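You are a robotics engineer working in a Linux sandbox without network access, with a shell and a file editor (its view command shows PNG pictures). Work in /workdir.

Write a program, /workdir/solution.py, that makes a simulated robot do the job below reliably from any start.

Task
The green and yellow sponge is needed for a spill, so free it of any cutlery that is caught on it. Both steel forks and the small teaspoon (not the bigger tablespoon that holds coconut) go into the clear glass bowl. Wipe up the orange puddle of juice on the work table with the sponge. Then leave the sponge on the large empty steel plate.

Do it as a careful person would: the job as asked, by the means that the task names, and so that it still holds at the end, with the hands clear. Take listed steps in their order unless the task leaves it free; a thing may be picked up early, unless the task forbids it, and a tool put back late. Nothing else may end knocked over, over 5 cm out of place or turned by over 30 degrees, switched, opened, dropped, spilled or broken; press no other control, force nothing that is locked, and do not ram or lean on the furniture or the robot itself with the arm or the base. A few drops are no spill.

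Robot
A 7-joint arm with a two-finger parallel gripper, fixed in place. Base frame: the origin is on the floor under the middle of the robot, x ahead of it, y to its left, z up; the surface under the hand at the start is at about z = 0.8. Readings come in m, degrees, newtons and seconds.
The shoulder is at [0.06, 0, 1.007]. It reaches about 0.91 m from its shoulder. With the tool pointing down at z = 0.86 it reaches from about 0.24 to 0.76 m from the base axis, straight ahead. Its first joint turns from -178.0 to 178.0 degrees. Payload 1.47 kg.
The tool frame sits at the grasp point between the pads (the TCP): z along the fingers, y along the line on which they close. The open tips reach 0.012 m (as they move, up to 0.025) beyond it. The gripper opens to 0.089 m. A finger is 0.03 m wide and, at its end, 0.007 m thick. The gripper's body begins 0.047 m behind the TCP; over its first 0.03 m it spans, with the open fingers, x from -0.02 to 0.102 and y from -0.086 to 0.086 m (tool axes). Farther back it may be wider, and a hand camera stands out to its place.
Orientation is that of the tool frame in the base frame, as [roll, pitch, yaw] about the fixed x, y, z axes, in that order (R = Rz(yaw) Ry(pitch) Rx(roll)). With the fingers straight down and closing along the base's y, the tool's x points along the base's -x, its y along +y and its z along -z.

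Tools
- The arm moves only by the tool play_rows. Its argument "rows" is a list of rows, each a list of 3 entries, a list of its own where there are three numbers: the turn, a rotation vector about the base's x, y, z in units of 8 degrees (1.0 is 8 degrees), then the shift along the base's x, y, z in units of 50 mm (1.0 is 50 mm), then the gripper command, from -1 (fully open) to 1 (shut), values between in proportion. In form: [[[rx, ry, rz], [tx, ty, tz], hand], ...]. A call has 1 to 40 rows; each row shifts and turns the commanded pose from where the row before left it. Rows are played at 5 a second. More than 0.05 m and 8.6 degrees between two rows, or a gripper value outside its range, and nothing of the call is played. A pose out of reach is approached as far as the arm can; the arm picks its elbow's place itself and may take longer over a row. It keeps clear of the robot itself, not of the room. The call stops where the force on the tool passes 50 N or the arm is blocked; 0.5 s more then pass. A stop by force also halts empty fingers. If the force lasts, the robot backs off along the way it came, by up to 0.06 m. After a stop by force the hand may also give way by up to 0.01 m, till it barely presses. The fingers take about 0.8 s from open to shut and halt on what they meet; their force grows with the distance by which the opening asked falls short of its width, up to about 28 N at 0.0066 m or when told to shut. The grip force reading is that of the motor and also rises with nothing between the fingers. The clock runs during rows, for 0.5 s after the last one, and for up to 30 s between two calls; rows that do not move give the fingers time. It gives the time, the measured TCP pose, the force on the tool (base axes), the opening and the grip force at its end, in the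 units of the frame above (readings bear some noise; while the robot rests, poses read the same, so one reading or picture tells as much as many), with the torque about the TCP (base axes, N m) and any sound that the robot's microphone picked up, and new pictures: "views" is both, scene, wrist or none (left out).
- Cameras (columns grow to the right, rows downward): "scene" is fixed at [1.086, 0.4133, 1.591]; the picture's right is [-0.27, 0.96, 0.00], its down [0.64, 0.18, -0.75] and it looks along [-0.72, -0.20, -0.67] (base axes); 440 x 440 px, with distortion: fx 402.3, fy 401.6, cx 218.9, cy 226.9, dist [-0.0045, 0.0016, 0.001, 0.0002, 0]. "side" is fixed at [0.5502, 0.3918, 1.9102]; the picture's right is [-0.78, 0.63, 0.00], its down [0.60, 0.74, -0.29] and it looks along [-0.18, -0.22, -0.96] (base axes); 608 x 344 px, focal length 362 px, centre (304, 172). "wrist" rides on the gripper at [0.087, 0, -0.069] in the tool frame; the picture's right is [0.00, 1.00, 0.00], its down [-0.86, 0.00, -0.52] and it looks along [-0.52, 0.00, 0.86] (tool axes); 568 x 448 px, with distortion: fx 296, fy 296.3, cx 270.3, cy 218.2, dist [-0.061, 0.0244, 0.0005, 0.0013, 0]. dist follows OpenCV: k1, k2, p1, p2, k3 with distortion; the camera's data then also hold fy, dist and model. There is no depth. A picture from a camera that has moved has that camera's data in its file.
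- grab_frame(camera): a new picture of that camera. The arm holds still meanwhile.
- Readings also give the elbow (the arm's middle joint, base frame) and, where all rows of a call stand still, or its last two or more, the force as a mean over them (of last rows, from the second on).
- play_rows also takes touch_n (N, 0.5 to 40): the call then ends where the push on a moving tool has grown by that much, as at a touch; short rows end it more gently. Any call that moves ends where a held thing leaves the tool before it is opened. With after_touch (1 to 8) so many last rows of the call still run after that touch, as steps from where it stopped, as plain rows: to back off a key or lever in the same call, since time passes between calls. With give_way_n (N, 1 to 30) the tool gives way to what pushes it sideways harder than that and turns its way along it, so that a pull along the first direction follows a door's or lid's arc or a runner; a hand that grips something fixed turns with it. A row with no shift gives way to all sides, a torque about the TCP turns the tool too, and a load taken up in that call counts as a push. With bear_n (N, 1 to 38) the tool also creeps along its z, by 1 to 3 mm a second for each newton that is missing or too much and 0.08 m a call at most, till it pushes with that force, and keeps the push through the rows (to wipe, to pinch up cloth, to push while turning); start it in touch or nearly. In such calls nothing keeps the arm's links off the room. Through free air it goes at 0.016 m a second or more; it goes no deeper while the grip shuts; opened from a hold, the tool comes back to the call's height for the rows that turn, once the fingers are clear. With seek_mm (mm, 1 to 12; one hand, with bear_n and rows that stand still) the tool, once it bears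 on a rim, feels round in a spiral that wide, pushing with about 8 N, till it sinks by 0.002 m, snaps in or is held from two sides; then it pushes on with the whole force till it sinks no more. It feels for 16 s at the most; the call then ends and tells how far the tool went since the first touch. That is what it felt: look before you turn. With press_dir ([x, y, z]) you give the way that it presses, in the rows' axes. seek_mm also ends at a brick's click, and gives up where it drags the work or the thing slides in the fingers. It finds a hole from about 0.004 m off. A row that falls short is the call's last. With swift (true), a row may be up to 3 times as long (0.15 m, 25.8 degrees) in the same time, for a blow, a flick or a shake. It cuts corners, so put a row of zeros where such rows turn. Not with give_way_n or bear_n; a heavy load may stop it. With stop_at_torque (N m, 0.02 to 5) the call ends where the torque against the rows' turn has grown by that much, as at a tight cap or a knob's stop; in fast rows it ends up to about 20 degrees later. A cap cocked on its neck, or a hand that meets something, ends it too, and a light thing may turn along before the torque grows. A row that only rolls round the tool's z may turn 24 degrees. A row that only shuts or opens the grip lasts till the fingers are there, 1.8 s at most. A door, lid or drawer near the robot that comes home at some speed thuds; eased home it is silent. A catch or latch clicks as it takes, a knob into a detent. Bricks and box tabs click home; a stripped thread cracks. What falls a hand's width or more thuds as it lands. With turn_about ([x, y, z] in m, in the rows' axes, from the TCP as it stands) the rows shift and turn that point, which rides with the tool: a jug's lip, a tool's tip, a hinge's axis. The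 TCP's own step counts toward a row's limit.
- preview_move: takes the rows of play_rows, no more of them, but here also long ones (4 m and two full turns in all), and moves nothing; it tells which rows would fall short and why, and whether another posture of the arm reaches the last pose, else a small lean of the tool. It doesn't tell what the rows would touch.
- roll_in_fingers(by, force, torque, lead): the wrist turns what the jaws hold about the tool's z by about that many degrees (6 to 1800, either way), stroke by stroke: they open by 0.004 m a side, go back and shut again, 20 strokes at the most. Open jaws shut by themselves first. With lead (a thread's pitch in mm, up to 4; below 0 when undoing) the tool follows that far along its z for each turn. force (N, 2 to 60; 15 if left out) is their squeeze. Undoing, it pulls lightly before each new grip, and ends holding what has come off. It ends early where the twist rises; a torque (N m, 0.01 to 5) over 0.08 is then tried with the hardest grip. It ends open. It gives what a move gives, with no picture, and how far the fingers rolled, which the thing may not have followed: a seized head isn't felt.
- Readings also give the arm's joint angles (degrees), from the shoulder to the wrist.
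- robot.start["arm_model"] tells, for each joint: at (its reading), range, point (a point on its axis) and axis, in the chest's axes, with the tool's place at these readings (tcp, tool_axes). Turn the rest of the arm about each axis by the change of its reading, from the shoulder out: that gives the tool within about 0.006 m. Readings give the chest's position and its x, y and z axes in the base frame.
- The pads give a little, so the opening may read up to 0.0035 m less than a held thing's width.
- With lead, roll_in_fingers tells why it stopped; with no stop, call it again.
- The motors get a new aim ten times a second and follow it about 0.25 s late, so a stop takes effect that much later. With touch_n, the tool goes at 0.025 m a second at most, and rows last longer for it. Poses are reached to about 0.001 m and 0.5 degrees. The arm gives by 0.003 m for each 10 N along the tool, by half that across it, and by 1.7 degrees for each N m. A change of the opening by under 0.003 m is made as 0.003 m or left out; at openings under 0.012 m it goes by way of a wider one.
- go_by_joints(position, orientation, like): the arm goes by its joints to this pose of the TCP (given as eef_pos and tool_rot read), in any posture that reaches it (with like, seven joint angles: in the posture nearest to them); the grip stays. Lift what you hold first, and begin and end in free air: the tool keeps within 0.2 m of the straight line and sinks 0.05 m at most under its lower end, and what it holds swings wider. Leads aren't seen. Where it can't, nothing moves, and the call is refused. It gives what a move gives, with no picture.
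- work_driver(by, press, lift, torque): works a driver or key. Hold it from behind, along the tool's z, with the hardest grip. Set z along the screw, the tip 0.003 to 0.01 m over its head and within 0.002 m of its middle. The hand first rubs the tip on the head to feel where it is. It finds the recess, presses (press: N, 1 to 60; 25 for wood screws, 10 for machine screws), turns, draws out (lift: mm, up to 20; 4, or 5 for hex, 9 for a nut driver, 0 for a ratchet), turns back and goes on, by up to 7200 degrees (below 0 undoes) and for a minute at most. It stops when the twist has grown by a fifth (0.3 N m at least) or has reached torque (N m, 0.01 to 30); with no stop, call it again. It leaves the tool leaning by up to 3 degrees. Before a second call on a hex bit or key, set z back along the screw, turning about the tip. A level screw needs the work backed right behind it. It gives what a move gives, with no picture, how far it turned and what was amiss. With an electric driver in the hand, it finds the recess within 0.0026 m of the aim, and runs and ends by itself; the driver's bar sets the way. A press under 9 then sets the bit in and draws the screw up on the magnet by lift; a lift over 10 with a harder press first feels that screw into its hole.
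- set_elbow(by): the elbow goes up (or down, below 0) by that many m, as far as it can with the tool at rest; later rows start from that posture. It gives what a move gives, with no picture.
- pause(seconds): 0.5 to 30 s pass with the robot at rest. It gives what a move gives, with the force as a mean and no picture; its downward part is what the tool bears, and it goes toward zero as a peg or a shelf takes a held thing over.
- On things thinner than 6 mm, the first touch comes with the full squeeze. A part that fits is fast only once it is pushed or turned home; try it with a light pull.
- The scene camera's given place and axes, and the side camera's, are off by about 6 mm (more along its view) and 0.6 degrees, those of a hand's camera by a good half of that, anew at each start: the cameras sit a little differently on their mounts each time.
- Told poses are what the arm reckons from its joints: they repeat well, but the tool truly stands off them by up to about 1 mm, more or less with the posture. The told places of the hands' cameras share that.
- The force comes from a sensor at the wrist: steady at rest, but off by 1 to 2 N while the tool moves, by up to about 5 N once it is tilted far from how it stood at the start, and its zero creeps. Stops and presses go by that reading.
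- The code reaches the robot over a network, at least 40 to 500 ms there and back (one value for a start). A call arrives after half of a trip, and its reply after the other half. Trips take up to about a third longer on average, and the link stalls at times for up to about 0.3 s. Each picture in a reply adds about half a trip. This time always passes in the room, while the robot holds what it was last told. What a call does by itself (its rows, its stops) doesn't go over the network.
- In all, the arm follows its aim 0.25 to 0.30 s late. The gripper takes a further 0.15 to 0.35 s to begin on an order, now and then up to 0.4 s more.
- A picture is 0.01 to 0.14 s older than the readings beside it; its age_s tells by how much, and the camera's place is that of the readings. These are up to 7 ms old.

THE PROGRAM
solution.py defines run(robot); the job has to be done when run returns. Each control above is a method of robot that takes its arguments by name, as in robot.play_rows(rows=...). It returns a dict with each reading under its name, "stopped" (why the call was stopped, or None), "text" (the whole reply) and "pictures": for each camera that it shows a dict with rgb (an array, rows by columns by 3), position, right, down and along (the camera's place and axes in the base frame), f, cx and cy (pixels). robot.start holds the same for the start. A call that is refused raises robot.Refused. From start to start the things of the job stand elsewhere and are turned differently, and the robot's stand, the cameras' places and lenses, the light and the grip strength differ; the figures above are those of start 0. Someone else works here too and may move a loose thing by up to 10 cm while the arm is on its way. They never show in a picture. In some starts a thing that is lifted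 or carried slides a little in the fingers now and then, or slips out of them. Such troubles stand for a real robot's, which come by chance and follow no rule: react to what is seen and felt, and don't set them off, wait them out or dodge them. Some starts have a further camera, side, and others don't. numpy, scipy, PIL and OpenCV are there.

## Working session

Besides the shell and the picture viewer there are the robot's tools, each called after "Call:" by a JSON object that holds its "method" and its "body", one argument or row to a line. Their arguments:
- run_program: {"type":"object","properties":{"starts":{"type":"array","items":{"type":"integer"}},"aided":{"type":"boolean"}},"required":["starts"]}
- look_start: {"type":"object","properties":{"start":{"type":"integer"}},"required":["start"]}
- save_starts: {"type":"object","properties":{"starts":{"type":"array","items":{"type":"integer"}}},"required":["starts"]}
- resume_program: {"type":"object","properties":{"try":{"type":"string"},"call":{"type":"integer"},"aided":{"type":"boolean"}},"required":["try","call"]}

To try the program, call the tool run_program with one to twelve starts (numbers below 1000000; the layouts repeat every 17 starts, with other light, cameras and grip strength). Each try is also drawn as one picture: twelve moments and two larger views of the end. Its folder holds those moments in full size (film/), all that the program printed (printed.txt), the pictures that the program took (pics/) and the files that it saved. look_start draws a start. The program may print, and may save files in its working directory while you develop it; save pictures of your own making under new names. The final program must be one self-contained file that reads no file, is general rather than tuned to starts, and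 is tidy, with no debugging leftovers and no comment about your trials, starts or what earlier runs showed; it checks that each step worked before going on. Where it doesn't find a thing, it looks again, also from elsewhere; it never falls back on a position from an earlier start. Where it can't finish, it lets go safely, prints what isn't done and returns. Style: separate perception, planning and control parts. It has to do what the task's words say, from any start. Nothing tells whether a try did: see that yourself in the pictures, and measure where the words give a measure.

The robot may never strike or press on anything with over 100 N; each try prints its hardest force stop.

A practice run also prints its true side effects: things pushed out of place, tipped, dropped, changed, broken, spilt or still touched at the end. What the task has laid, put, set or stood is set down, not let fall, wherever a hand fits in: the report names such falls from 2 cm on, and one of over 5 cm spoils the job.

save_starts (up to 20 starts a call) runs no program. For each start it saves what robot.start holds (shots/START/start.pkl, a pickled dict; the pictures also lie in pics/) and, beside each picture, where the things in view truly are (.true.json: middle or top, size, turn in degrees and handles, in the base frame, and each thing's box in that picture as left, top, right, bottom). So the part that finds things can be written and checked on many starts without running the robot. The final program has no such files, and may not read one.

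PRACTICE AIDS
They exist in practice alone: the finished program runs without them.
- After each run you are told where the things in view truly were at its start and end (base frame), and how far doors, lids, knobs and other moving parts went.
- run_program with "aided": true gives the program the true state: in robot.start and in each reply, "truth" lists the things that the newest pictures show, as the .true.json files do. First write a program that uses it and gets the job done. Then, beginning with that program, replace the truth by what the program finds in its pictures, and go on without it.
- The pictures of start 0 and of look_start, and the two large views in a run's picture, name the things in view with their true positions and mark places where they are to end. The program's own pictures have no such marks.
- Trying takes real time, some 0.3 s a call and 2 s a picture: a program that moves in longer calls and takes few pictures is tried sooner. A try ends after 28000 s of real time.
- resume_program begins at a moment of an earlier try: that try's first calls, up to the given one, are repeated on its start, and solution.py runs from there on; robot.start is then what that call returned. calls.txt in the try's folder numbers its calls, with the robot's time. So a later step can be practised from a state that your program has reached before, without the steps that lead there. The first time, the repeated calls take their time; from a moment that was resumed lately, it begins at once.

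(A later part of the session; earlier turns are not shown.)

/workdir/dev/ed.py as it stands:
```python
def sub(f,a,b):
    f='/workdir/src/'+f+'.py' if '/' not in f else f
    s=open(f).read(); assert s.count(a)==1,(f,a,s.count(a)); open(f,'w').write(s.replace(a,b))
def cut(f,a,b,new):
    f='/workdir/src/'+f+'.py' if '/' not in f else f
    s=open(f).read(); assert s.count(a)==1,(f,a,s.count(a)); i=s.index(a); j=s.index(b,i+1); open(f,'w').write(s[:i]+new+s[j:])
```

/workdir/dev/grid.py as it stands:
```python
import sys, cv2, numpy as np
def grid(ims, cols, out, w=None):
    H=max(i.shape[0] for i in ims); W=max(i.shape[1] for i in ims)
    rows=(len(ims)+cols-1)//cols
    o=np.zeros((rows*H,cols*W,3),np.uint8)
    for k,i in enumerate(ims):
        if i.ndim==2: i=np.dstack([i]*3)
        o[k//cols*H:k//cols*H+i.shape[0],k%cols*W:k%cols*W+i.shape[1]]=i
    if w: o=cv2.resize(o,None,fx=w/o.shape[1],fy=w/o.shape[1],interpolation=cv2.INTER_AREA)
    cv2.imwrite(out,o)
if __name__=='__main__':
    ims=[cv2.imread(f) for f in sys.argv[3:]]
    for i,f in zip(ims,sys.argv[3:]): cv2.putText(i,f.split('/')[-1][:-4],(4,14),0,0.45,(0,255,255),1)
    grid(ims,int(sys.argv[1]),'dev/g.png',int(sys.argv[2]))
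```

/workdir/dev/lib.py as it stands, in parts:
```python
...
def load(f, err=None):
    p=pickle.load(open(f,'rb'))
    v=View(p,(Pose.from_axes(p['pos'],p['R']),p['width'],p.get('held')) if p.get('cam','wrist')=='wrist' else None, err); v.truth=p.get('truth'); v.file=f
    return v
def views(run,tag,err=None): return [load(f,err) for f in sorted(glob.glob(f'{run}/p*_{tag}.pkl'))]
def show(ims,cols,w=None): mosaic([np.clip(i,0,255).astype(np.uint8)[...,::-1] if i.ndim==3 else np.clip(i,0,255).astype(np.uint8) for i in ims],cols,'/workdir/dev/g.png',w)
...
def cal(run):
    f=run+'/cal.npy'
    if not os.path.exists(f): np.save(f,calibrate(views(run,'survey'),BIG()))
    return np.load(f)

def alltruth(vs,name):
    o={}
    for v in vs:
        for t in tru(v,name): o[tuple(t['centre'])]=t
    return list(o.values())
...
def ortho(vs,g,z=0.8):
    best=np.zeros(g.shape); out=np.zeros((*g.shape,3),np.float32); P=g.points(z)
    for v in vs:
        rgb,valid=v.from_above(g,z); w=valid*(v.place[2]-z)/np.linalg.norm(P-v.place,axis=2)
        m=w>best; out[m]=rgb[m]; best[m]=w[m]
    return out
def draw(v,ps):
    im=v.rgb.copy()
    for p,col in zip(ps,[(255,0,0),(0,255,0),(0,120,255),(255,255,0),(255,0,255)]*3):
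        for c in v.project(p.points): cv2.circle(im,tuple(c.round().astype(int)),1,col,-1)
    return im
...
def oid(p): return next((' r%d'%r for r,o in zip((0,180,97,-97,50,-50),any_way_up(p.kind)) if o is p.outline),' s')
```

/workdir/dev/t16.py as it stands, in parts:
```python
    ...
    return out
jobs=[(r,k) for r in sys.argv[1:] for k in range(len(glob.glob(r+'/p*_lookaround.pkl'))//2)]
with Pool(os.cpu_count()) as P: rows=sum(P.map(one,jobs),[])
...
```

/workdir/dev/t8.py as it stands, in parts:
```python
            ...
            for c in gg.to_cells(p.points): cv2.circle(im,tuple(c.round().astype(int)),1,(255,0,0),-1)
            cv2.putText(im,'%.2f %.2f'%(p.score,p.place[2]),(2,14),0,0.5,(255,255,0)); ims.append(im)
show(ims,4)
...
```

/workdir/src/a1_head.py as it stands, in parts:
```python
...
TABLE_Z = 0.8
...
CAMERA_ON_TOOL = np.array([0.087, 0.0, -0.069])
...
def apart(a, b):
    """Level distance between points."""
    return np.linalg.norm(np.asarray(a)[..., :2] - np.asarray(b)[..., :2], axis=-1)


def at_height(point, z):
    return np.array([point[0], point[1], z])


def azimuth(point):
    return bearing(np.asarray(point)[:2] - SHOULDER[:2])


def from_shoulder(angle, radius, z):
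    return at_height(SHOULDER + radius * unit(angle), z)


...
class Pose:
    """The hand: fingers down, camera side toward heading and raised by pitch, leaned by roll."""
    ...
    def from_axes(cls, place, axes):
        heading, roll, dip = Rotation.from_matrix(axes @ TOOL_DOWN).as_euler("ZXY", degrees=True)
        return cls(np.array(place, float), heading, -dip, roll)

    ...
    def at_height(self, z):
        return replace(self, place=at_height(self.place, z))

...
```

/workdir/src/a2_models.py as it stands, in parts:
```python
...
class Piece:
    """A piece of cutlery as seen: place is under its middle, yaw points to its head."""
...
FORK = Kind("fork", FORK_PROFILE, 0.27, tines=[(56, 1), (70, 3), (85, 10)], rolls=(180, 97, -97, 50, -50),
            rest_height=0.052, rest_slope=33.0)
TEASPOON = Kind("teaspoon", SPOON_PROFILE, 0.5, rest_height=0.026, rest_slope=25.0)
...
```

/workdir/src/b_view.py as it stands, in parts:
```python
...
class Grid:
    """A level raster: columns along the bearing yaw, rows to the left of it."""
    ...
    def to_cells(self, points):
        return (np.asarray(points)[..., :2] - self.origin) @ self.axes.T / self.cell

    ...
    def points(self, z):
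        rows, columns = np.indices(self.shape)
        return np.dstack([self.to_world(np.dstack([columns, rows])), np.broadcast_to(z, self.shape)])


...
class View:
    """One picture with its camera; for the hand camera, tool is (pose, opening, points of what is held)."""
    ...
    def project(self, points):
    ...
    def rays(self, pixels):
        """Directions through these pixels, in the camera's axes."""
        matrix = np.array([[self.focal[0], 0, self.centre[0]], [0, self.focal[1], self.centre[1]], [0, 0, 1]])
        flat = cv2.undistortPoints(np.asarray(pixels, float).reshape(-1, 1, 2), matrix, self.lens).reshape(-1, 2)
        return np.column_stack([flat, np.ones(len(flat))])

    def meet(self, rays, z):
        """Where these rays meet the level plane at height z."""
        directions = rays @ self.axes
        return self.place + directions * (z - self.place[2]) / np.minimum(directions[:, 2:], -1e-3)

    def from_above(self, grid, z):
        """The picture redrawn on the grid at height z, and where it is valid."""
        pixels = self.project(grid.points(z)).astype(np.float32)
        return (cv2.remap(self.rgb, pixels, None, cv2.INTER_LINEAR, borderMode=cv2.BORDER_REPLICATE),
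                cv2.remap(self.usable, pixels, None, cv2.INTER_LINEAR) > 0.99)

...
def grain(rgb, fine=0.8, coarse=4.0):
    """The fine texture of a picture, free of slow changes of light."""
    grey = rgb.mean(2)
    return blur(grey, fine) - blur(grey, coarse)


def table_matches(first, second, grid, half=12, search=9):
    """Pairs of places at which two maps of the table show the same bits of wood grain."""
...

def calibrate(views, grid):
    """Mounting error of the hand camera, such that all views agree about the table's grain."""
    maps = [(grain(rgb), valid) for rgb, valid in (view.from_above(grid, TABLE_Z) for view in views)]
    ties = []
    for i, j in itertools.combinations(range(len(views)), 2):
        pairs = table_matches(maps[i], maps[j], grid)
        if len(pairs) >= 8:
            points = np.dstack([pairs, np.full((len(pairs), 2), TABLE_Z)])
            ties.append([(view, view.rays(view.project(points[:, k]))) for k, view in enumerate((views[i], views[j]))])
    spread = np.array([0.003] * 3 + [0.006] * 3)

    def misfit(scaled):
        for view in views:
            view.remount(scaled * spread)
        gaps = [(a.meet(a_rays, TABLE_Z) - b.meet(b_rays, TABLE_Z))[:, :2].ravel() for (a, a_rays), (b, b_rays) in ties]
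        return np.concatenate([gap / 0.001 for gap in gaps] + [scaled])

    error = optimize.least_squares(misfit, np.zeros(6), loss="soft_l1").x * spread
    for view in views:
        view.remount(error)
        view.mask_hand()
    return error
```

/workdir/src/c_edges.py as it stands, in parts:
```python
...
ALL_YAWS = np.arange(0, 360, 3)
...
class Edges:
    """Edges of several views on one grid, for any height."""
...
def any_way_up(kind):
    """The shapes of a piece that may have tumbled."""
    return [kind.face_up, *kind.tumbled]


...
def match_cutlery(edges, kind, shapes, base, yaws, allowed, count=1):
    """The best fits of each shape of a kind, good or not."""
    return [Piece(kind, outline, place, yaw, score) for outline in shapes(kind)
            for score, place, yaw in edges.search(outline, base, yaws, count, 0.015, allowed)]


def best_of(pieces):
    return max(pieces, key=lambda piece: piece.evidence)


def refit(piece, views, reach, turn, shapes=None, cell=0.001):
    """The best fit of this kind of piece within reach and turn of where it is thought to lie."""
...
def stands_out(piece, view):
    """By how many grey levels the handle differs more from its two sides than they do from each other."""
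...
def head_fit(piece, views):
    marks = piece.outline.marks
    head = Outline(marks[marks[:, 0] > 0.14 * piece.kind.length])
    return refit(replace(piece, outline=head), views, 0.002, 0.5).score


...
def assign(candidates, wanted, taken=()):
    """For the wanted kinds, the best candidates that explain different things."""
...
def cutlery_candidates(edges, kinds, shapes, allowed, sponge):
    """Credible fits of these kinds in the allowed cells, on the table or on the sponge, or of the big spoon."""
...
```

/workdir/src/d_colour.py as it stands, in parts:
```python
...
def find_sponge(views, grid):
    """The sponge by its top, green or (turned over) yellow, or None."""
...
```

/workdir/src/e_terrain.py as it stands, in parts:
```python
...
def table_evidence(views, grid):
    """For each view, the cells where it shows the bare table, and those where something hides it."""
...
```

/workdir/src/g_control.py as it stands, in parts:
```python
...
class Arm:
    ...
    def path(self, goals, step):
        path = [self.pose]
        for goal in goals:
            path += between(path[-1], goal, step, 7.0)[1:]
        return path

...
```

View /workdir/runs/022_start1701/film.png

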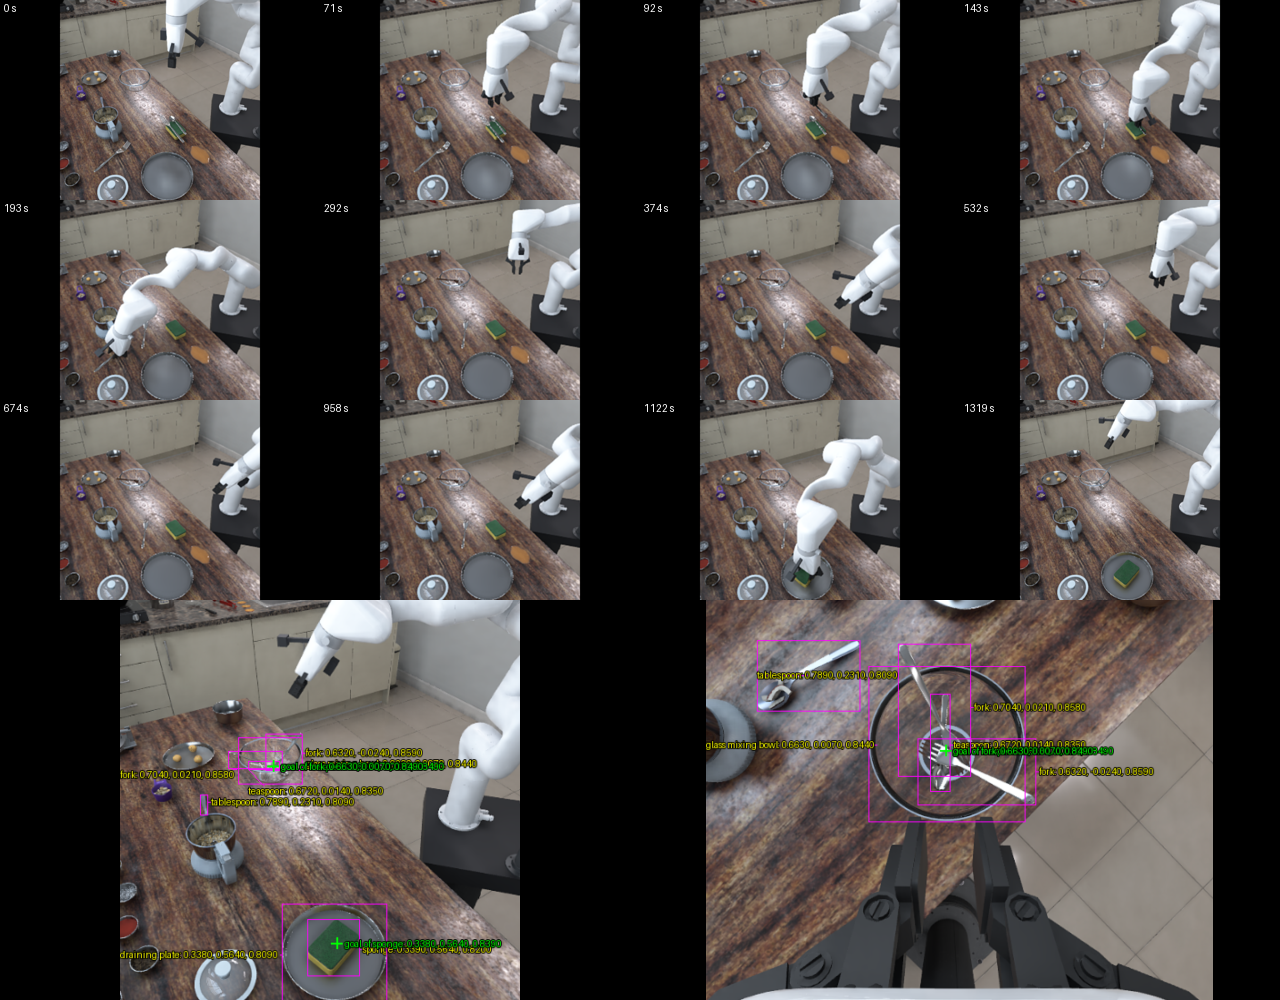

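```bash
cd /workdir; cat >> dev/lib.py <<'E'

import json
def pic(run,n,err=None,width=0.026):
    f=f'{run}/pics/{n:03d}_wrist'; p=json.load(open(f+'.json')); p['rgb']=cv2.imread(f+'.png')[...,::-1]
    y=np.array(p['right']); d,a=np.array(p['down']),np.array(p['along'])
    x=-0.857*d-0.515*a; x/=np.linalg.norm(x); z=np.cross(x,y); R=np.column_stack([x,y,z])
    v=View(p,(Pose.from_axes(np.array(p['position'])-R@CAMERA_ON_TOOL,R),width,None),err); v.truth=None; v.n=n; return v
def picnums(run): return sorted(int(os.path.basename(f)[:3]) for f in glob.glob(run+'/pics/*_wrist.png'))
def times(run): return {int(l.split()[0]):float(l.split()[1]) for l in open(run+'/calls.txt') if l.split()[0].isdigit()}
def lab(im,s):
    im=np.ascontiguousarray(im); cv2.putText(im,s,(5,40),0,1.4,(255,255,0),3); return im
E
cat > dev/t36.py <<'E'
exec(open('/workdir/dev/lib.py').read())
run=sys.argv[1]; a,b=int(sys.argv[2]),int(sys.argv[3]); T=times(run)
ns=picnums(run)[a:b]
show([lab(pic(run,n).rgb,'%d %ds'%(n,T.get(n,0))) for n in ns],6,1800)
E
python3 dev/t36.py runs/022_start1701 9 45; python3 - <<'E'
exec(open('/workdir/dev/lib.py').read())
run='runs/022_start1701'; T=times(run)
print(' '.join('%d@%d(%.2f,%.2f,%.2f)'%(n,T.get(n,0),*pic(run,n).place) for n in picnums(run)[9:]))
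E
```

```text
26@75(0.32,0.29,1.14) 33@86(0.30,0.40,1.03) 37@91(0.30,0.40,0.94) 53@130(0.43,0.20,1.14) 57@137(0.47,0.10,1.14) 60@143(0.30,0.26,1.14) 66@155(0.28,0.37,1.03) 69@162(0.28,0.36,0.94) 82@188(0.74,0.01,1.10) 87@200(0.74,0.01,0.94) 92@207(0.61,0.01,1.22) 95@215(0.55,0.49,1.14) 100@225(0.56,0.60,1.02) 104@245(0.59,0.61,0.93) 115@291(0.70,0.03,1.13) 120@299(0.70,0.03,0.99) 126@308(0.60,0.01,1.22) 130@322(0.63,0.06,1.14) 132@324(0.64,-0.05,1.14) 136@351(0.28,0.33,1.14) 139@357(0.36,0.26,1.14) 142@375(0.28,0.12,1.14) 147@396(0.20,0.24,1.00) 150@399(0.20,0.24,0.91) 156@412(0.21,0.20,1.14) 160@422(0.28,0.12,1.14) 162@440(0.19,0.24,1.14) 168@462(0.05,0.54,1.19) 171@465(0.19,0.24,1.14) 175@471(0.29,0.33,1.14) 178@480(0.36,0.26,1.14) 181@488(0.28,0.12,1.14) 186@511(0.21,0.24,1.00) 191@529(0.21,0.20,1.14) 195@533(0.28,0.13,1.14) 198@543(0.29,0.33,1.14) 202@552(0.36,0.26,1.14) 204@570(0.28,0.12,1.14) 209@578(0.21,0.23,1.00) 215@600(0.21,0.20,1.14) 218@602(0.28,0.13,1.14) 222@616(0.28,0.33,1.14) 225@635(0.36,0.26,1.14) 227@637(0.28,0.12,1.14) 233@660(0.21,0.23,1.00) 238@666(0.21,0.20,1.14) 241@676(0.28,0.12,1.14) 245@683(0.28,0.33,1.14) 248@703(0.36,0.26,1.14) 250@709(0.28,0.12,1.14) 255@733(0.21,0.24,1.00) 261@759(0.21,0.20,1.14) 264@766(0.28,0.12,1.14) 268@783(0.28,0.33,1.14) 271@787(0.36,0.26,1.14) 273@789(0.28,0.13,1.14) 278@804(0.21,0.23,1.00) 284@830(0.21,0.20,1.14) 287@846(0.28,0.13,1.14) 290@849(0.28,0.33,1.14) 293@853(0.36,0.26,1.14) 296@858(0.27,0.14,1.14) 299@869(0.20,0.21,1.14) 302@876(0.27,0.14,1.14) 306@896(0.28,0.33,1.14) 309@902(0.36,0.26,1.14) 311@916(0.28,0.13,1.14) 316@922(0.21,0.23,1.00) 322@933(0.21,0.20,1.14) 325@941(0.28,0.13,1.14) 328@958(0.28,0.33,1.14) 331@965(0.36,0.26,1.14) 334@981(0.28,0.12,1.14) 339@986(0.20,0.24,1.00) 342@992(0.20,0.25,0.91)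 347@1008(0.21,0.20,1.14) 350@1026(0.28,0.12,1.14) 354@1034(0.29,0.33,1.14) 357@1047(0.36,0.26,1.14) 359@1050(0.28,0.12,1.14) 364@1056(0.21,0.23,1.00) 369@1064(0.21,0.20,1.14) 372@1072(0.28,0.13,1.14) 376@1075(0.28,0.33,1.14) 379@1081(0.36,0.26,1.14) 381@1084(0.28,0.12,1.14) 386@1099(0.20,0.24,1.00) 389@1106(0.20,0.24,0.91) 394@1115(0.21,0.20,1.14) 398@1121(0.28,0.13,1.14) 401@1127(0.28,0.33,1.14) 404@1133(0.36,0.26,1.14) 406@1135(0.28,0.12,1.14) 411@1142(0.21,0.24,1.00) 415@1149(0.19,0.46,1.09) 418@1160(0.30,0.27,1.14) 423@1185(0.28,0.38,0.96) 426@1192(0.28,0.38,0.90) 430@1209(0.28,0.38,1.09) 442@1226(0.19,0.46,1.09) 445@1229(0.37,0.64,1.09) 449@1267(0.38,0.64,0.91) 454@1277(0.31,0.51,1.14) 457@1280(0.28,0.12,1.14) 462@1290(0.20,0.24,1.00) 465@1300(0.20,0.24,0.91) 470@1308(0.21,0.20,1.14) 473@1314(0.28,0.12,1.14) 477@0(0.28,0.56,1.14) 479@0(0.37,0.51,1.14) 482@0(0.48,0.03,1.27) 484@0(0.63,0.19,1.27) 486@0(0.40,0.25,1.27) 488@0(0.43,0.47,1.27) 490@0(0.22,0.39,1.27) 493@0(0.13,0.59,1.27) 495@0(-0.01,0.41,1.27) 497@0(-0.18,0.55,1.27) 500@0(0.45,0.32,1.14) 505@0(0.48,0.45,1.00) 508@0(0.48,0.45,0.91) 519@0(0.62,-0.05,1.13) 523@0(0.62,-0.04,0.99) 528@0(0.60,0.01,1.22)
```

View /workdir/dev/g.png

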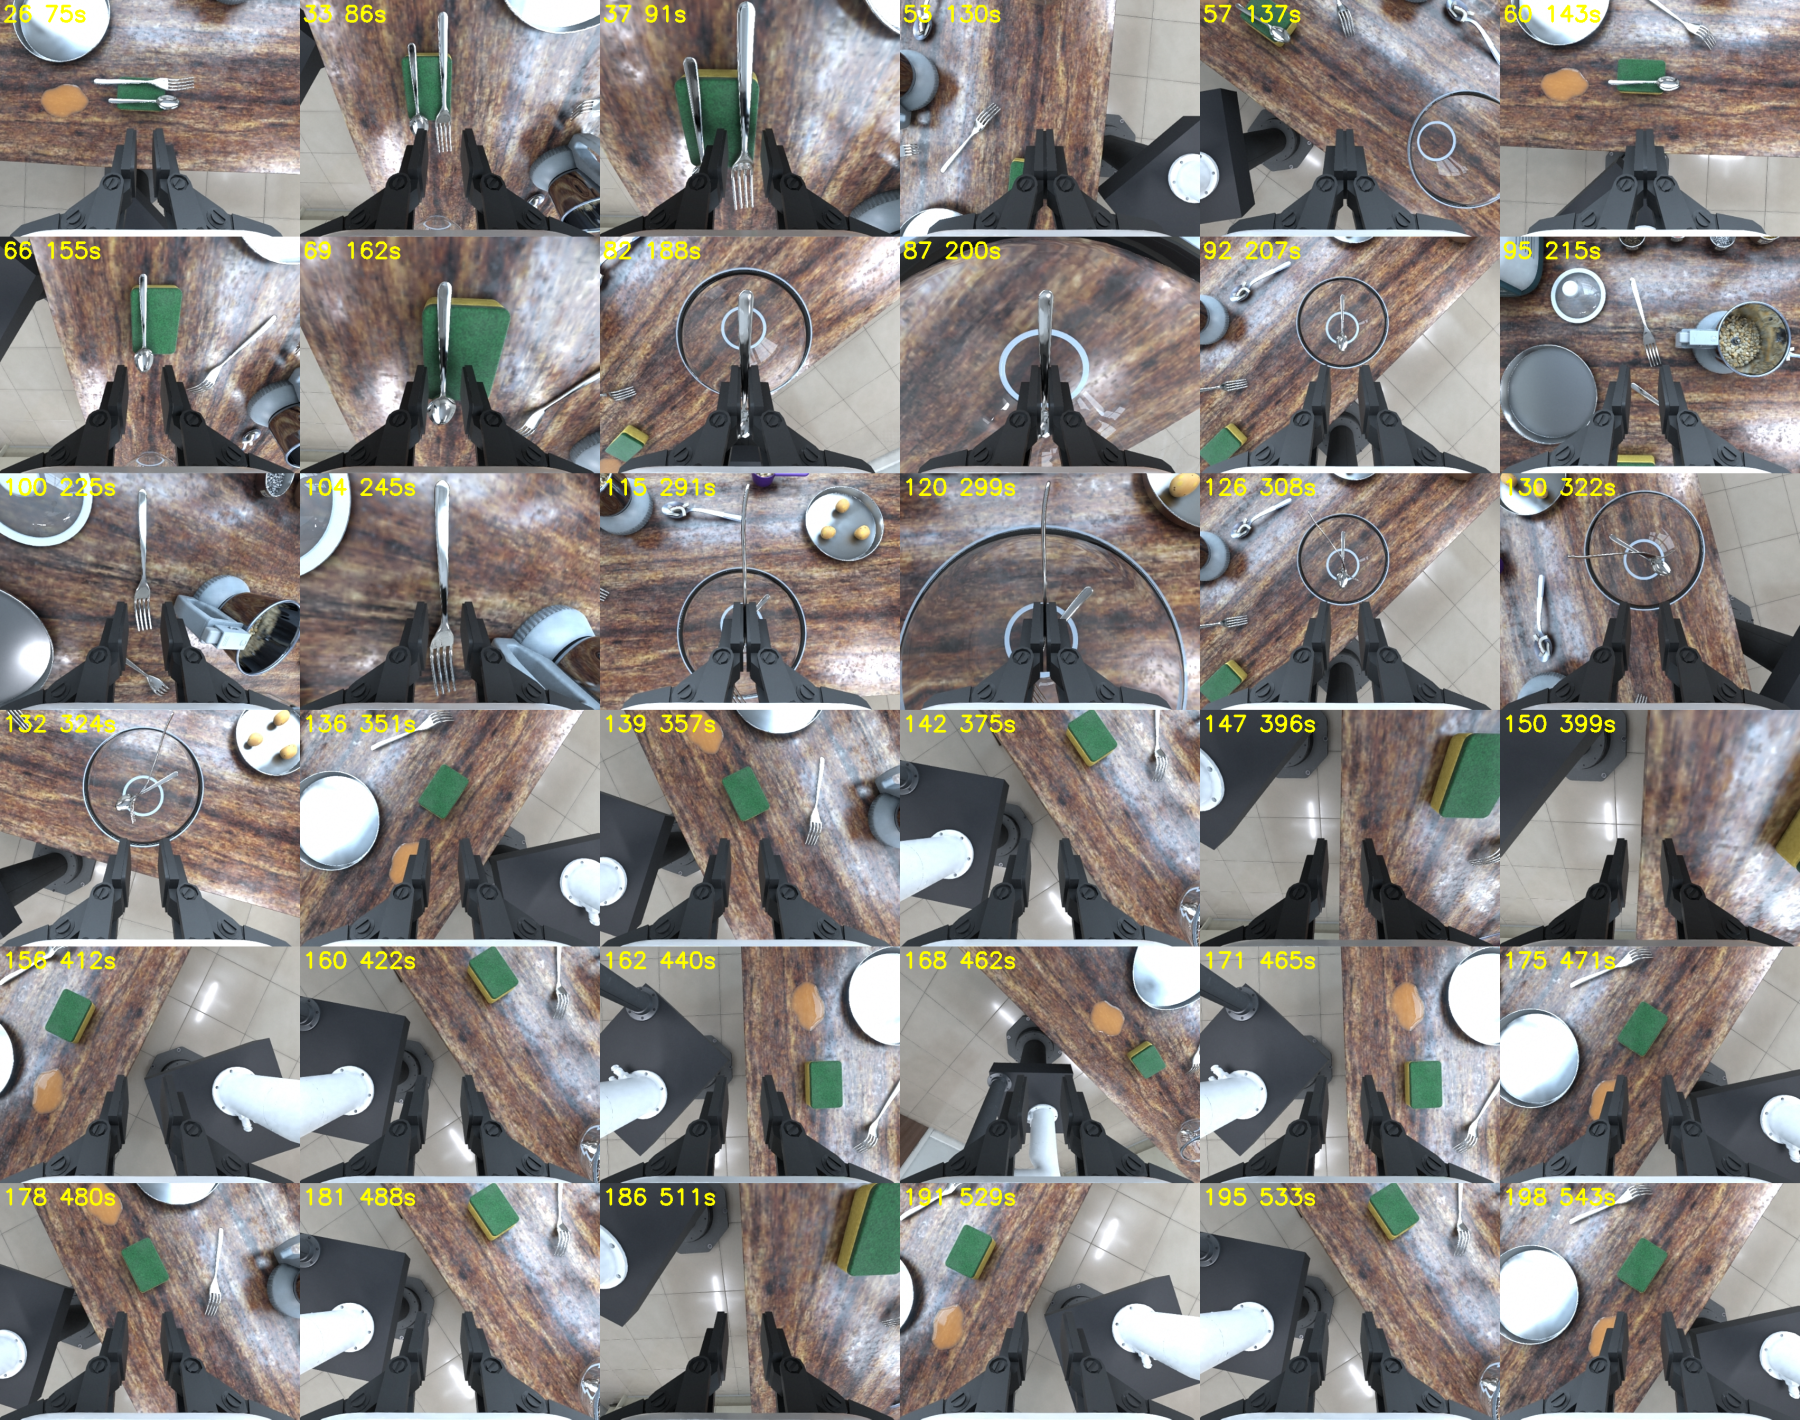

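```bash
cd /workdir; cat > dev/t37.py <<'E'
exec(open('/workdir/dev/lib.py').read())
run='runs/022_start1701'; N=picnums(run)
sv=[pic(run,n,width=0.012) for n in N[1:9]]
m=np.mean([azimuth(v.tool[0].place) for v in sv])+4.4; G=Grid(from_shoulder(m,0.48,TABLE_Z),(0.9,1.6),0.002,m)
err=calibrate(sv,G); np.save(run+'/cal.npy',err); print(err)
vs=[pic(run,n,err) for n in (136,139)]
place=np.array([0.347,0.318,0.8]); grid=Grid(place,(0.58,0.58),0.0015); allowed=apart(grid.points(TABLE_Z),place)<0.18
sp=find_sponge(vs,grid)
c=cutlery_candidates(Edges(vs,grid),[FORK],any_way_up,allowed,sp)
for p in c: print(p.kind.name,oid(p),'%.2f'%p.score,p.place.round(3),p.yaw,'head %.2f'%head_fit(p,vs),[round(float(stands_out(p,v))) for v in vs])
v=pic(run,142,err); q=refit(c[0],[v],0.012,9,any_way_up,0.0015); print(oid(q),q.score,head_fit(q,[v]))
t0=time.time(); bare,hid=table_evidence(sv,G); print(time.time()-t0)
o=ortho(sv,G); b=bare.any(0); o[b]=o[b]*0.6+np.array([0,100,0])
show([draw(vs[0],c),draw(vs[1],c),draw(v,[q]),cv2.resize(np.ascontiguousarray(o.transpose(1,0,2)),(568,448))],2,1500)
E
python3 dev/t37.py
```

```text
[-0.00069001  0.00395142  0.00098949 -0.00116619  0.00122818 -0.00315915]
fork  r0 0.29 [0.269 0.183 0.8  ] 317.5 head 0.30 [18, 5]
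 r50 0.367808073759079 0.35449665784835815
0.6456875801086426
```

View /workdir/dev/g.png

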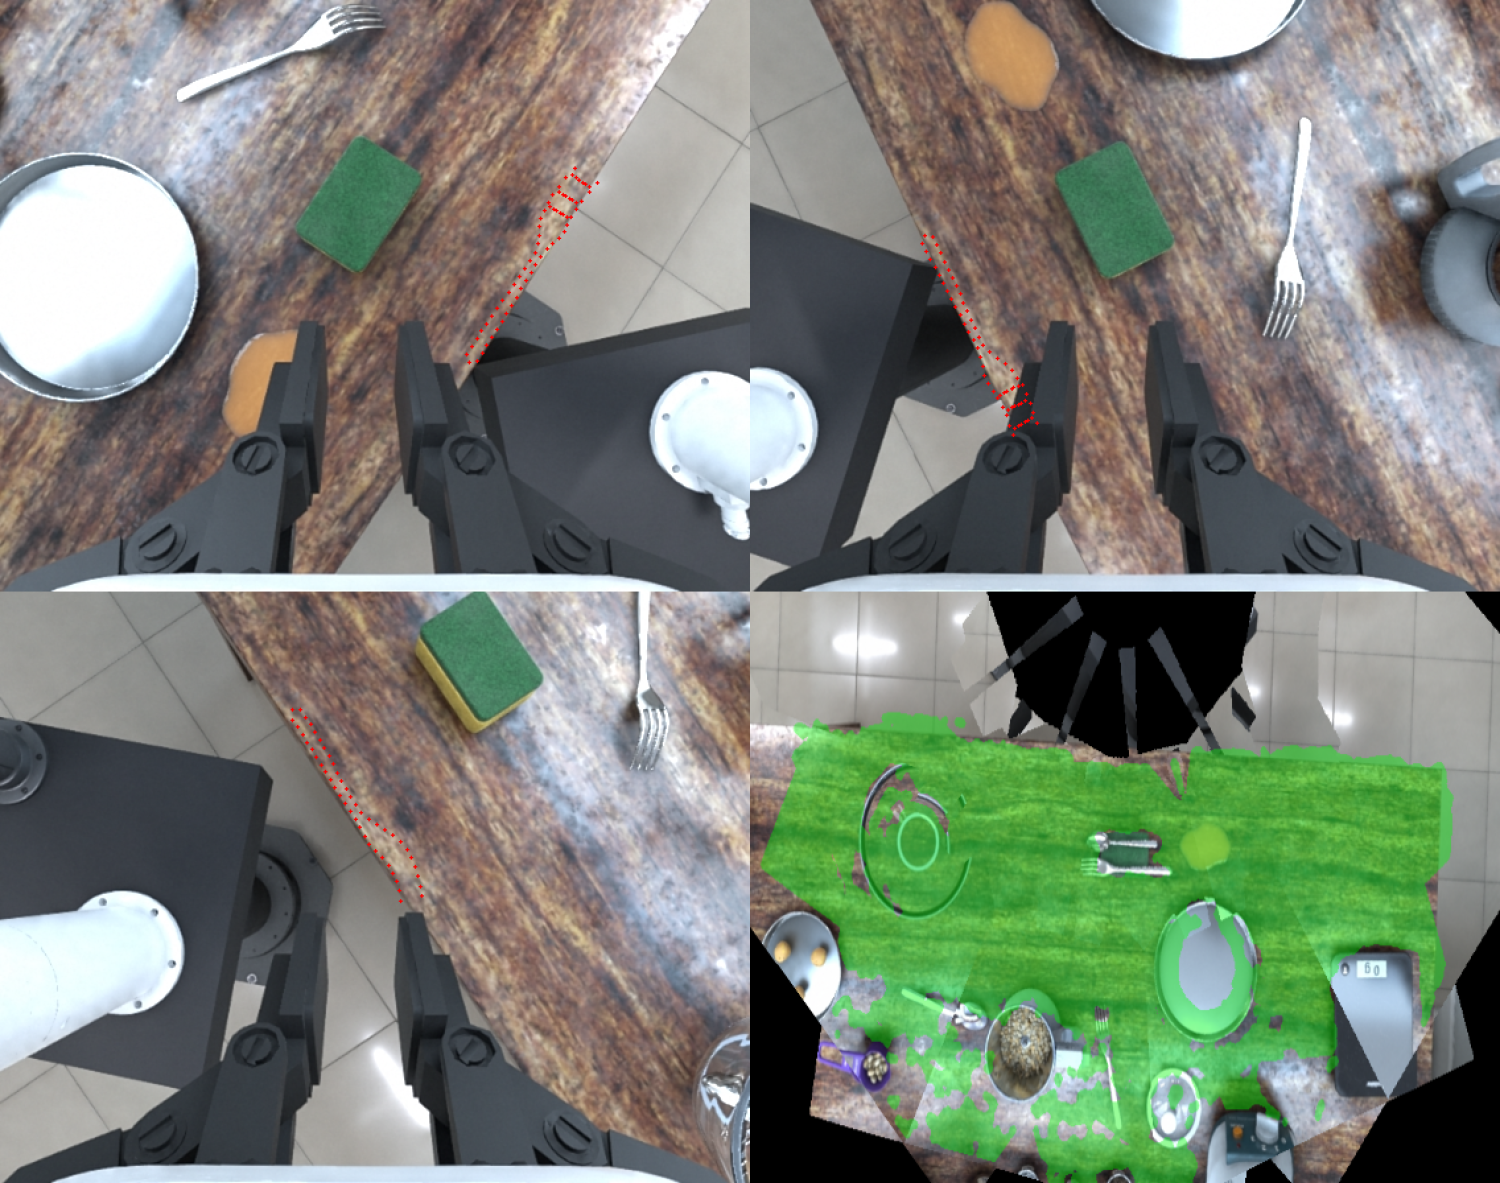

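```bash
cd /workdir; cat > dev/t38.py <<'E'
exec(open('/workdir/dev/lib.py').read())
run='runs/022_start1701'; err=cal(run)
vs=[pic(run,n,err) for n in (136,139)]
place=np.array([0.347,0.318,0.8]); grid=Grid(place,(0.58,0.58),0.0015); allowed=apart(grid.points(TABLE_Z),place)<0.18
E=Edges(vs,grid)
for al in (allowed,allowed|True):
    h=match_cutlery(E,FORK,any_way_up,0.8,ALL_YAWS,al,4)
    for p in assign(h,[FORK]*5):
        q=refit(p,vs,0.006,3,cell=0.0015); print(oid(p),'%.2f %.2f'%(p.score,q.score),q.place.round(3),q.yaw,'d %.3f'%apart(q.place,place),[round(float(stands_out(q,v))) for v in vs])
    print()
p=best_of(h)
for w in ([vs[0]],[vs[1]],[pic(run,500,err)]):
    print([ '%.2f'%refit(replace(p,outline=o),w,0.006,3,cell=0.0015).score for o in any_way_up(FORK)])
E
python3 dev/t38.py
```

```text
 r0 0.26 0.29 [0.269 0.183 0.8  ] 317.5 d 0.156 [18, 5]
 r-97 0.36 0.37 [0.348 0.373 0.8  ] 131.0 d 0.055 [-37, -38]
 r97 0.34 0.36 [0.324 0.468 0.8  ] 351.0 d 0.152 [-43, -7]
 r97 0.31 0.36 [0.344 0.466 0.8  ] 4.5 d 0.148 [-52, -23]
 r180 0.28 0.32 [0.496 0.359 0.8  ] 281.5 d 0.154 [46, 43]

 r-97 0.52 0.25 [0.194 0.043 0.8  ] 265.5 d 0.314 [-60, -9]
 r-97 0.42 0.03 [0.39  0.054 0.8  ] 313.0 d 0.268 [-8, 0]
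 r97 0.41 0.41 [0.059 0.223 0.8  ] 187.0 d 0.303 [0, -39]
 r-97 0.40 0.40 [0.172 0.485 0.8  ] 147.0 d 0.242 [-17, -13]
 r0 0.26 0.29 [0.269 0.183 0.8  ] 317.5 d 0.156 [18, 5]

['-0.13', '-0.04', '-0.19', '0.64', '-0.17', '0.25']
['-0.48', '-0.31', '-0.51', '0.33', '-0.55', '-0.24']
['0.00', '0.00', '0.00', '0.00', '0.00', '0.00']
```

```bash
cd /workdir; cat > dev/t38.py <<'E'
exec(open('/workdir/dev/lib.py').read())
run='runs/022_start1701'; err=cal(run)
vs=[pic(run,n,err) for n in (136,139,500)]
p=Piece(FORK,FORK.face_up,np.array([0.496,0.359,0.8]),281.5,0)
ims=[]
for w in ([vs[0]],[vs[1]],vs[:2],[vs[2]]):
    r=[refit(replace(p,outline=o),w,0.015,6,cell=0.001) for o in any_way_up(FORK)]
    print(['%.2f'%q.score for q in r],r[0].place.round(4),r[0].yaw,r[1].place.round(4),r[1].yaw)
    g=Grid(p.place,(0.24,0.06),0.0003,p.yaw); im=ortho(w[:1],g,0.806)
    if len(w)==1:
        for q,c in zip(r[:2],[(255,0,0),(0,255,0)]):
            j=im.copy()
            for x in q.points: cv2.circle(j,tuple(g.to_cells(w[0].meet(w[0].rays(w[0].project(x[None])),0.806)[0]).round().astype(int)),2,c,-1)
            ims.append(j)
show(ims,2)
E
python3 dev/t38.py
```

```text
['0.28', '0.72', '0.51', '0.16', '0.27', '0.26'] [0.4889 0.3586 0.8   ] 275.5 [0.494  0.3586 0.8   ] 280.5
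['0.35', '0.71', '0.54', '0.26', '0.45', '0.23'] [0.4942 0.3627 0.8   ] 278.5 [0.4972 0.3582 0.8   ] 280.5
['0.13', '0.30', '0.20', '0.03', '0.26', '0.13'] [0.4939 0.3545 0.8   ] 285.5 [0.4962 0.358  0.8   ] 279.5
['0.70', '0.88', '0.65', '0.47', '0.65', '0.38'] [0.4952 0.3578 0.8   ] 279.5 [0.495  0.3588 0.8   ] 280.5
```

View /workdir/dev/g.png

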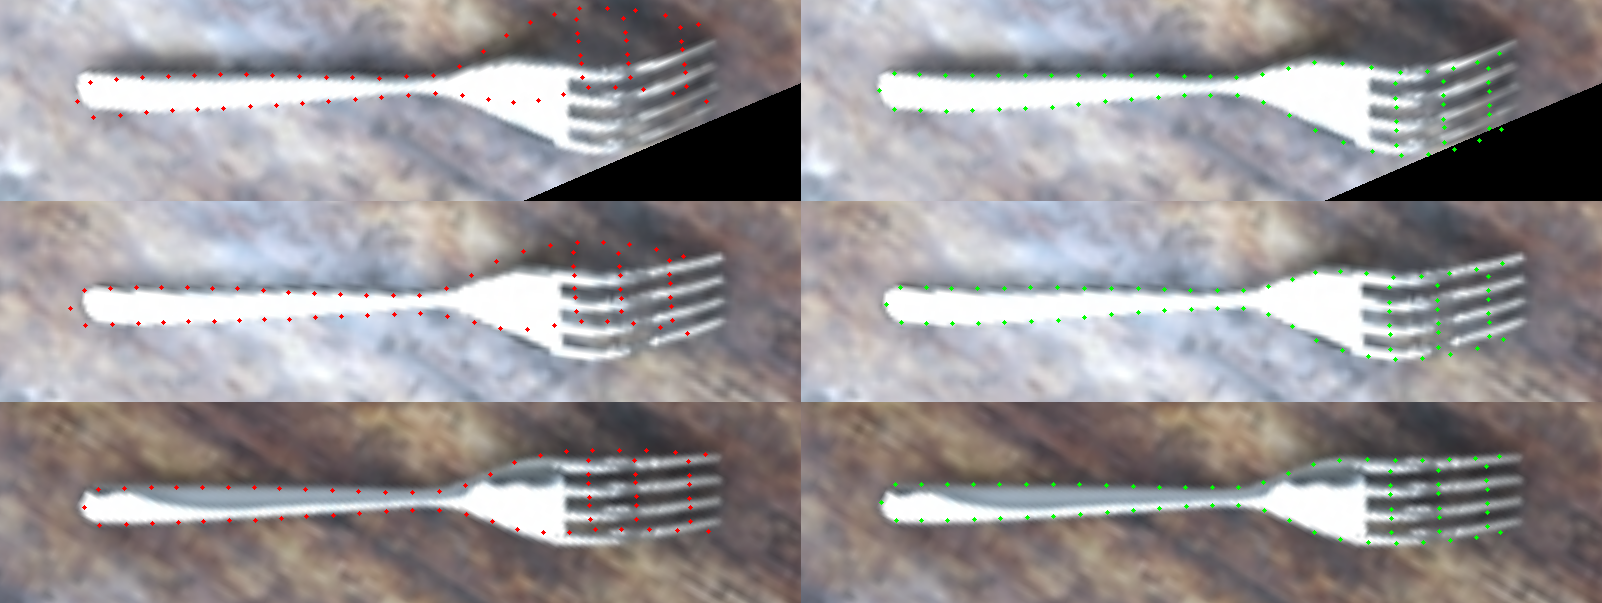

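```bash
cd /workdir; cat > dev/t39.py <<'E'
exec(open('/workdir/dev/lib.py').read())
def gaps(vs,grid):
    maps=[(grain(rgb),valid) for rgb,valid in (v.from_above(grid,TABLE_Z) for v in vs)]
    p=table_matches(maps[0],maps[1],grid); return p[:,1]-p[:,0]
def report(name,get,place):
    grid=Grid(place,(0.58,0.58),0.0015); vs=get(); d=gaps(vs,grid)
    if len(d)<5: print(name,'few',len(d)); return
    s='%s n%d gap %s spread %.1f'%(name,len(d),(np.median(d,0)*1000).round(1),np.median(np.linalg.norm(d-np.median(d,0),axis=1))*1000)
    e=calibrate(vs,grid); d=gaps(vs,grid); print(s,'| recal %.1f'%(np.median(np.linalg.norm(d,axis=1))*1000),'shift',(np.mean([a.place-b.place for a,b in zip(vs,get())],0)*1000).round(1))
    return vs
run='runs/022_start1701'; err=cal(run)
vs=report('1701',lambda:[pic(run,n,err) for n in (136,139)],np.array([0.347,0.318,0.8]))
p=Piece(FORK,FORK.tumbled[0],np.array([0.496,0.359,0.8]),281.5,0); print(refit(p,vs,0.01,4).score)
for run in sorted(glob.glob('runs/01[79]_*')):
    fs=sorted(glob.glob(run+'/p*_lookaround.pkl'))[:2]; err=cal(run)
    if len(fs)==2:
        get=lambda:[load(f,err) for f in fs]; report(run[5:],get,np.mean([v.place for v in get()],0))
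E
python3 dev/t39.py
```

```text
1701 n51 gap [3.  0.2] spread 0.4 | recal 0.5 shift [ 1.   1.  -3.7]
0.6236475110054016
017_start10 n62 gap [-0.6  0.8] spread 0.4 | recal nan shift [  24.2   -3.  -270.9]
017_start11 n67 gap [-1.5  2.6] spread 0.4 | recal nan shift [  25.1   11.  -310.3]
017_start6 n74 gap [-0.5 -1.4] spread 0.6 | recal nan shift [  18.1   19.8 -310.4]
017_start7 n75 gap [-0.3  0.6] spread 0.4 | recal nan shift [  24.2   -9.  -296.3]
017_start8 n59 gap [-0.3  0.4] spread 0.3 | recal nan shift [  23.4   -4.1 -268.9]
017_start9 n64 gap [-0.2  0.9] spread 0.6 | recal nan shift [  25.9    1.4 -314.6]
019_start31 n58 gap [2.  2.2] spread 0.4 | recal 0.3 shift [-0.7  1.1 -5.6]
019_start32 n61 gap [ 0.1 -1.9] spread 1.4 | recal nan shift [  20.5   21.7 -329.8]
019_start33 n65 gap [-1.7  4. ] spread 1.0 | recal nan shift [  19.2   19.7 -329.3]
019_start34 n63 gap [-0.1  1. ] spread 0.3 | recal nan shift [  23.6   11.8 -307.9]
019_start35 n54 gap [-0.   1.1] spread 0.3 | recal 0.3 shift [-0.2 -0.6  0.3]
019_start36 n57 gap [ 1.5 -0. ] spread 0.2 | recal 0.3 shift [  1.    1.4 -11.8]
numpy/_core/fromnumeric.py:3860: RuntimeWarning: Mean of empty slice.
  return _methods._mean(a, axis=axis, dtype=dtype,
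numpy/_core/_methods.py:144: RuntimeWarning: invalid value encountered in scalar divide
  ret = ret.dtype.type(ret / rcount)
```

```bash
cd /workdir; cat > /tmp/e3.py <<'E'
exec(open('/workdir/dev/ed.py').read())
cut('b_view','def calibrate(views, grid):','    spread = np.array','''def table_ties(views, grid):
    """For each two views that overlap: their numbers and their matching places."""
    maps = [(grain(rgb), valid) for rgb, valid in (view.from_above(grid, TABLE_Z) for view in views)]
    ties = [(i, j, table_matches(maps[i], maps[j], grid)) for i, j in itertools.combinations(range(len(views)), 2)]
    return [(i, j, pairs) for i, j, pairs in ties if len(pairs) >= 8]


def align(views, grid):
    """Shift each view by the millimetre or two that it disagrees with the others about the table's grain."""
    ties, own = table_ties(views, grid), np.eye(len(views))
    if ties:
        gaps = [np.median(pairs[:, 1] - pairs[:, 0], axis=0) for _, _, pairs in ties]
        shifts = np.linalg.lstsq([own[i] - own[j] for i, j, _ in ties], gaps, rcond=1e-6)[0]
        for view, shift in zip(views, shifts):
            view.place = view.place + (*shift, 0.0)


def calibrate(views, grid):
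    """Mounting error of the hand camera, such that all views agree about the table's grain."""
    ties = []
    for i, j, pairs in table_ties(views, grid):
        points = np.dstack([pairs, np.full((len(pairs), 2), TABLE_Z)])
        ties.append([(view, view.rays(view.project(points[:, k]))) for k, view in enumerate((views[i], views[j]))])
''')
E
python3 /tmp/e3.py; cat > dev/t40.py <<'E'
exec(open('/workdir/dev/lib.py').read())
for run in sorted(glob.glob('runs/01[89]_*'))[int(sys.argv[1])::2]:
    vs=views(run,'survey',cal(run))[:8]
    m=np.mean([azimuth(v.tool[0].place) for v in vs])+4.4; G=Grid(from_shoulder(m,0.48,TABLE_Z),(0.9,1.6),0.002,m)
    T=[(k,t) for k in (FORK,TEASPOON) for t in alltruth(vs,k.name)]
    sc=lambda:' '.join('%.2f'%refit(Piece(k,k.face_up,at_height(t['centre'],0.8 if t['centre'][2]<0.82 else 0.828),t['yaw'],0),vs,0.008,3,cell=0.0015).score for k,t in T)
    a=sc(); old=[v.place for v in vs]; t0=time.time(); align(vs,G); t0=time.time()-t0
    print(run[5:],a,'->',sc(),'max shift %.1f'%(1000*max(np.linalg.norm(v.place-o) for v,o in zip(vs,old))),'%.1fs'%t0,flush=True)
E
python3 dev/t40.py 0 > /tmp/a0 & python3 dev/t40.py 1 > /tmp/a1; wait; cat /tmp/a0 /tmp/a1
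```

```text
018_start24 0.53 0.58 0.53 -> 0.51 0.48 0.54 max shift 1.4 0.8s
018_start27 0.59 0.56 0.66 -> 0.58 0.56 0.66 max shift 2.1 0.8s
018_start29 0.68 0.62 0.68 -> 0.69 0.62 0.67 max shift 0.7 0.8s
018_start43 0.57 0.57 0.70 -> 0.57 0.59 0.70 max shift 1.8 0.9s
019_start31 0.58 0.58 0.60 -> 0.62 0.61 0.59 max shift 1.7 0.8s
019_start33 0.59 0.59 0.70 -> 0.60 0.63 0.66 max shift 1.1 0.9s
019_start35 0.65 0.62 0.69 -> 0.65 0.64 0.71 max shift 0.6 0.8s
018_start26 0.66 0.68 0.78 -> 0.65 0.70 0.76 max shift 0.6 0.9s
018_start28 0.62 0.56 0.66 -> 0.63 0.57 0.66 max shift 0.6 0.8s
018_start30 0.61 0.58 0.67 -> 0.59 0.57 0.67 max shift 0.9 0.9s
018_start60 0.68 0.68 0.76 -> 0.68 0.69 0.77 max shift 0.8 0.8s
019_start32 0.61 0.58 0.68 -> 0.60 0.57 0.66 max shift 0.5 0.9s
019_start34 0.73 0.63 0.76 -> 0.75 0.64 0.72 max shift 0.5 0.8s
019_start36 0.55 0.59 0.69 -> 0.56 0.58 0.69 max shift 0.4 0.8s
```

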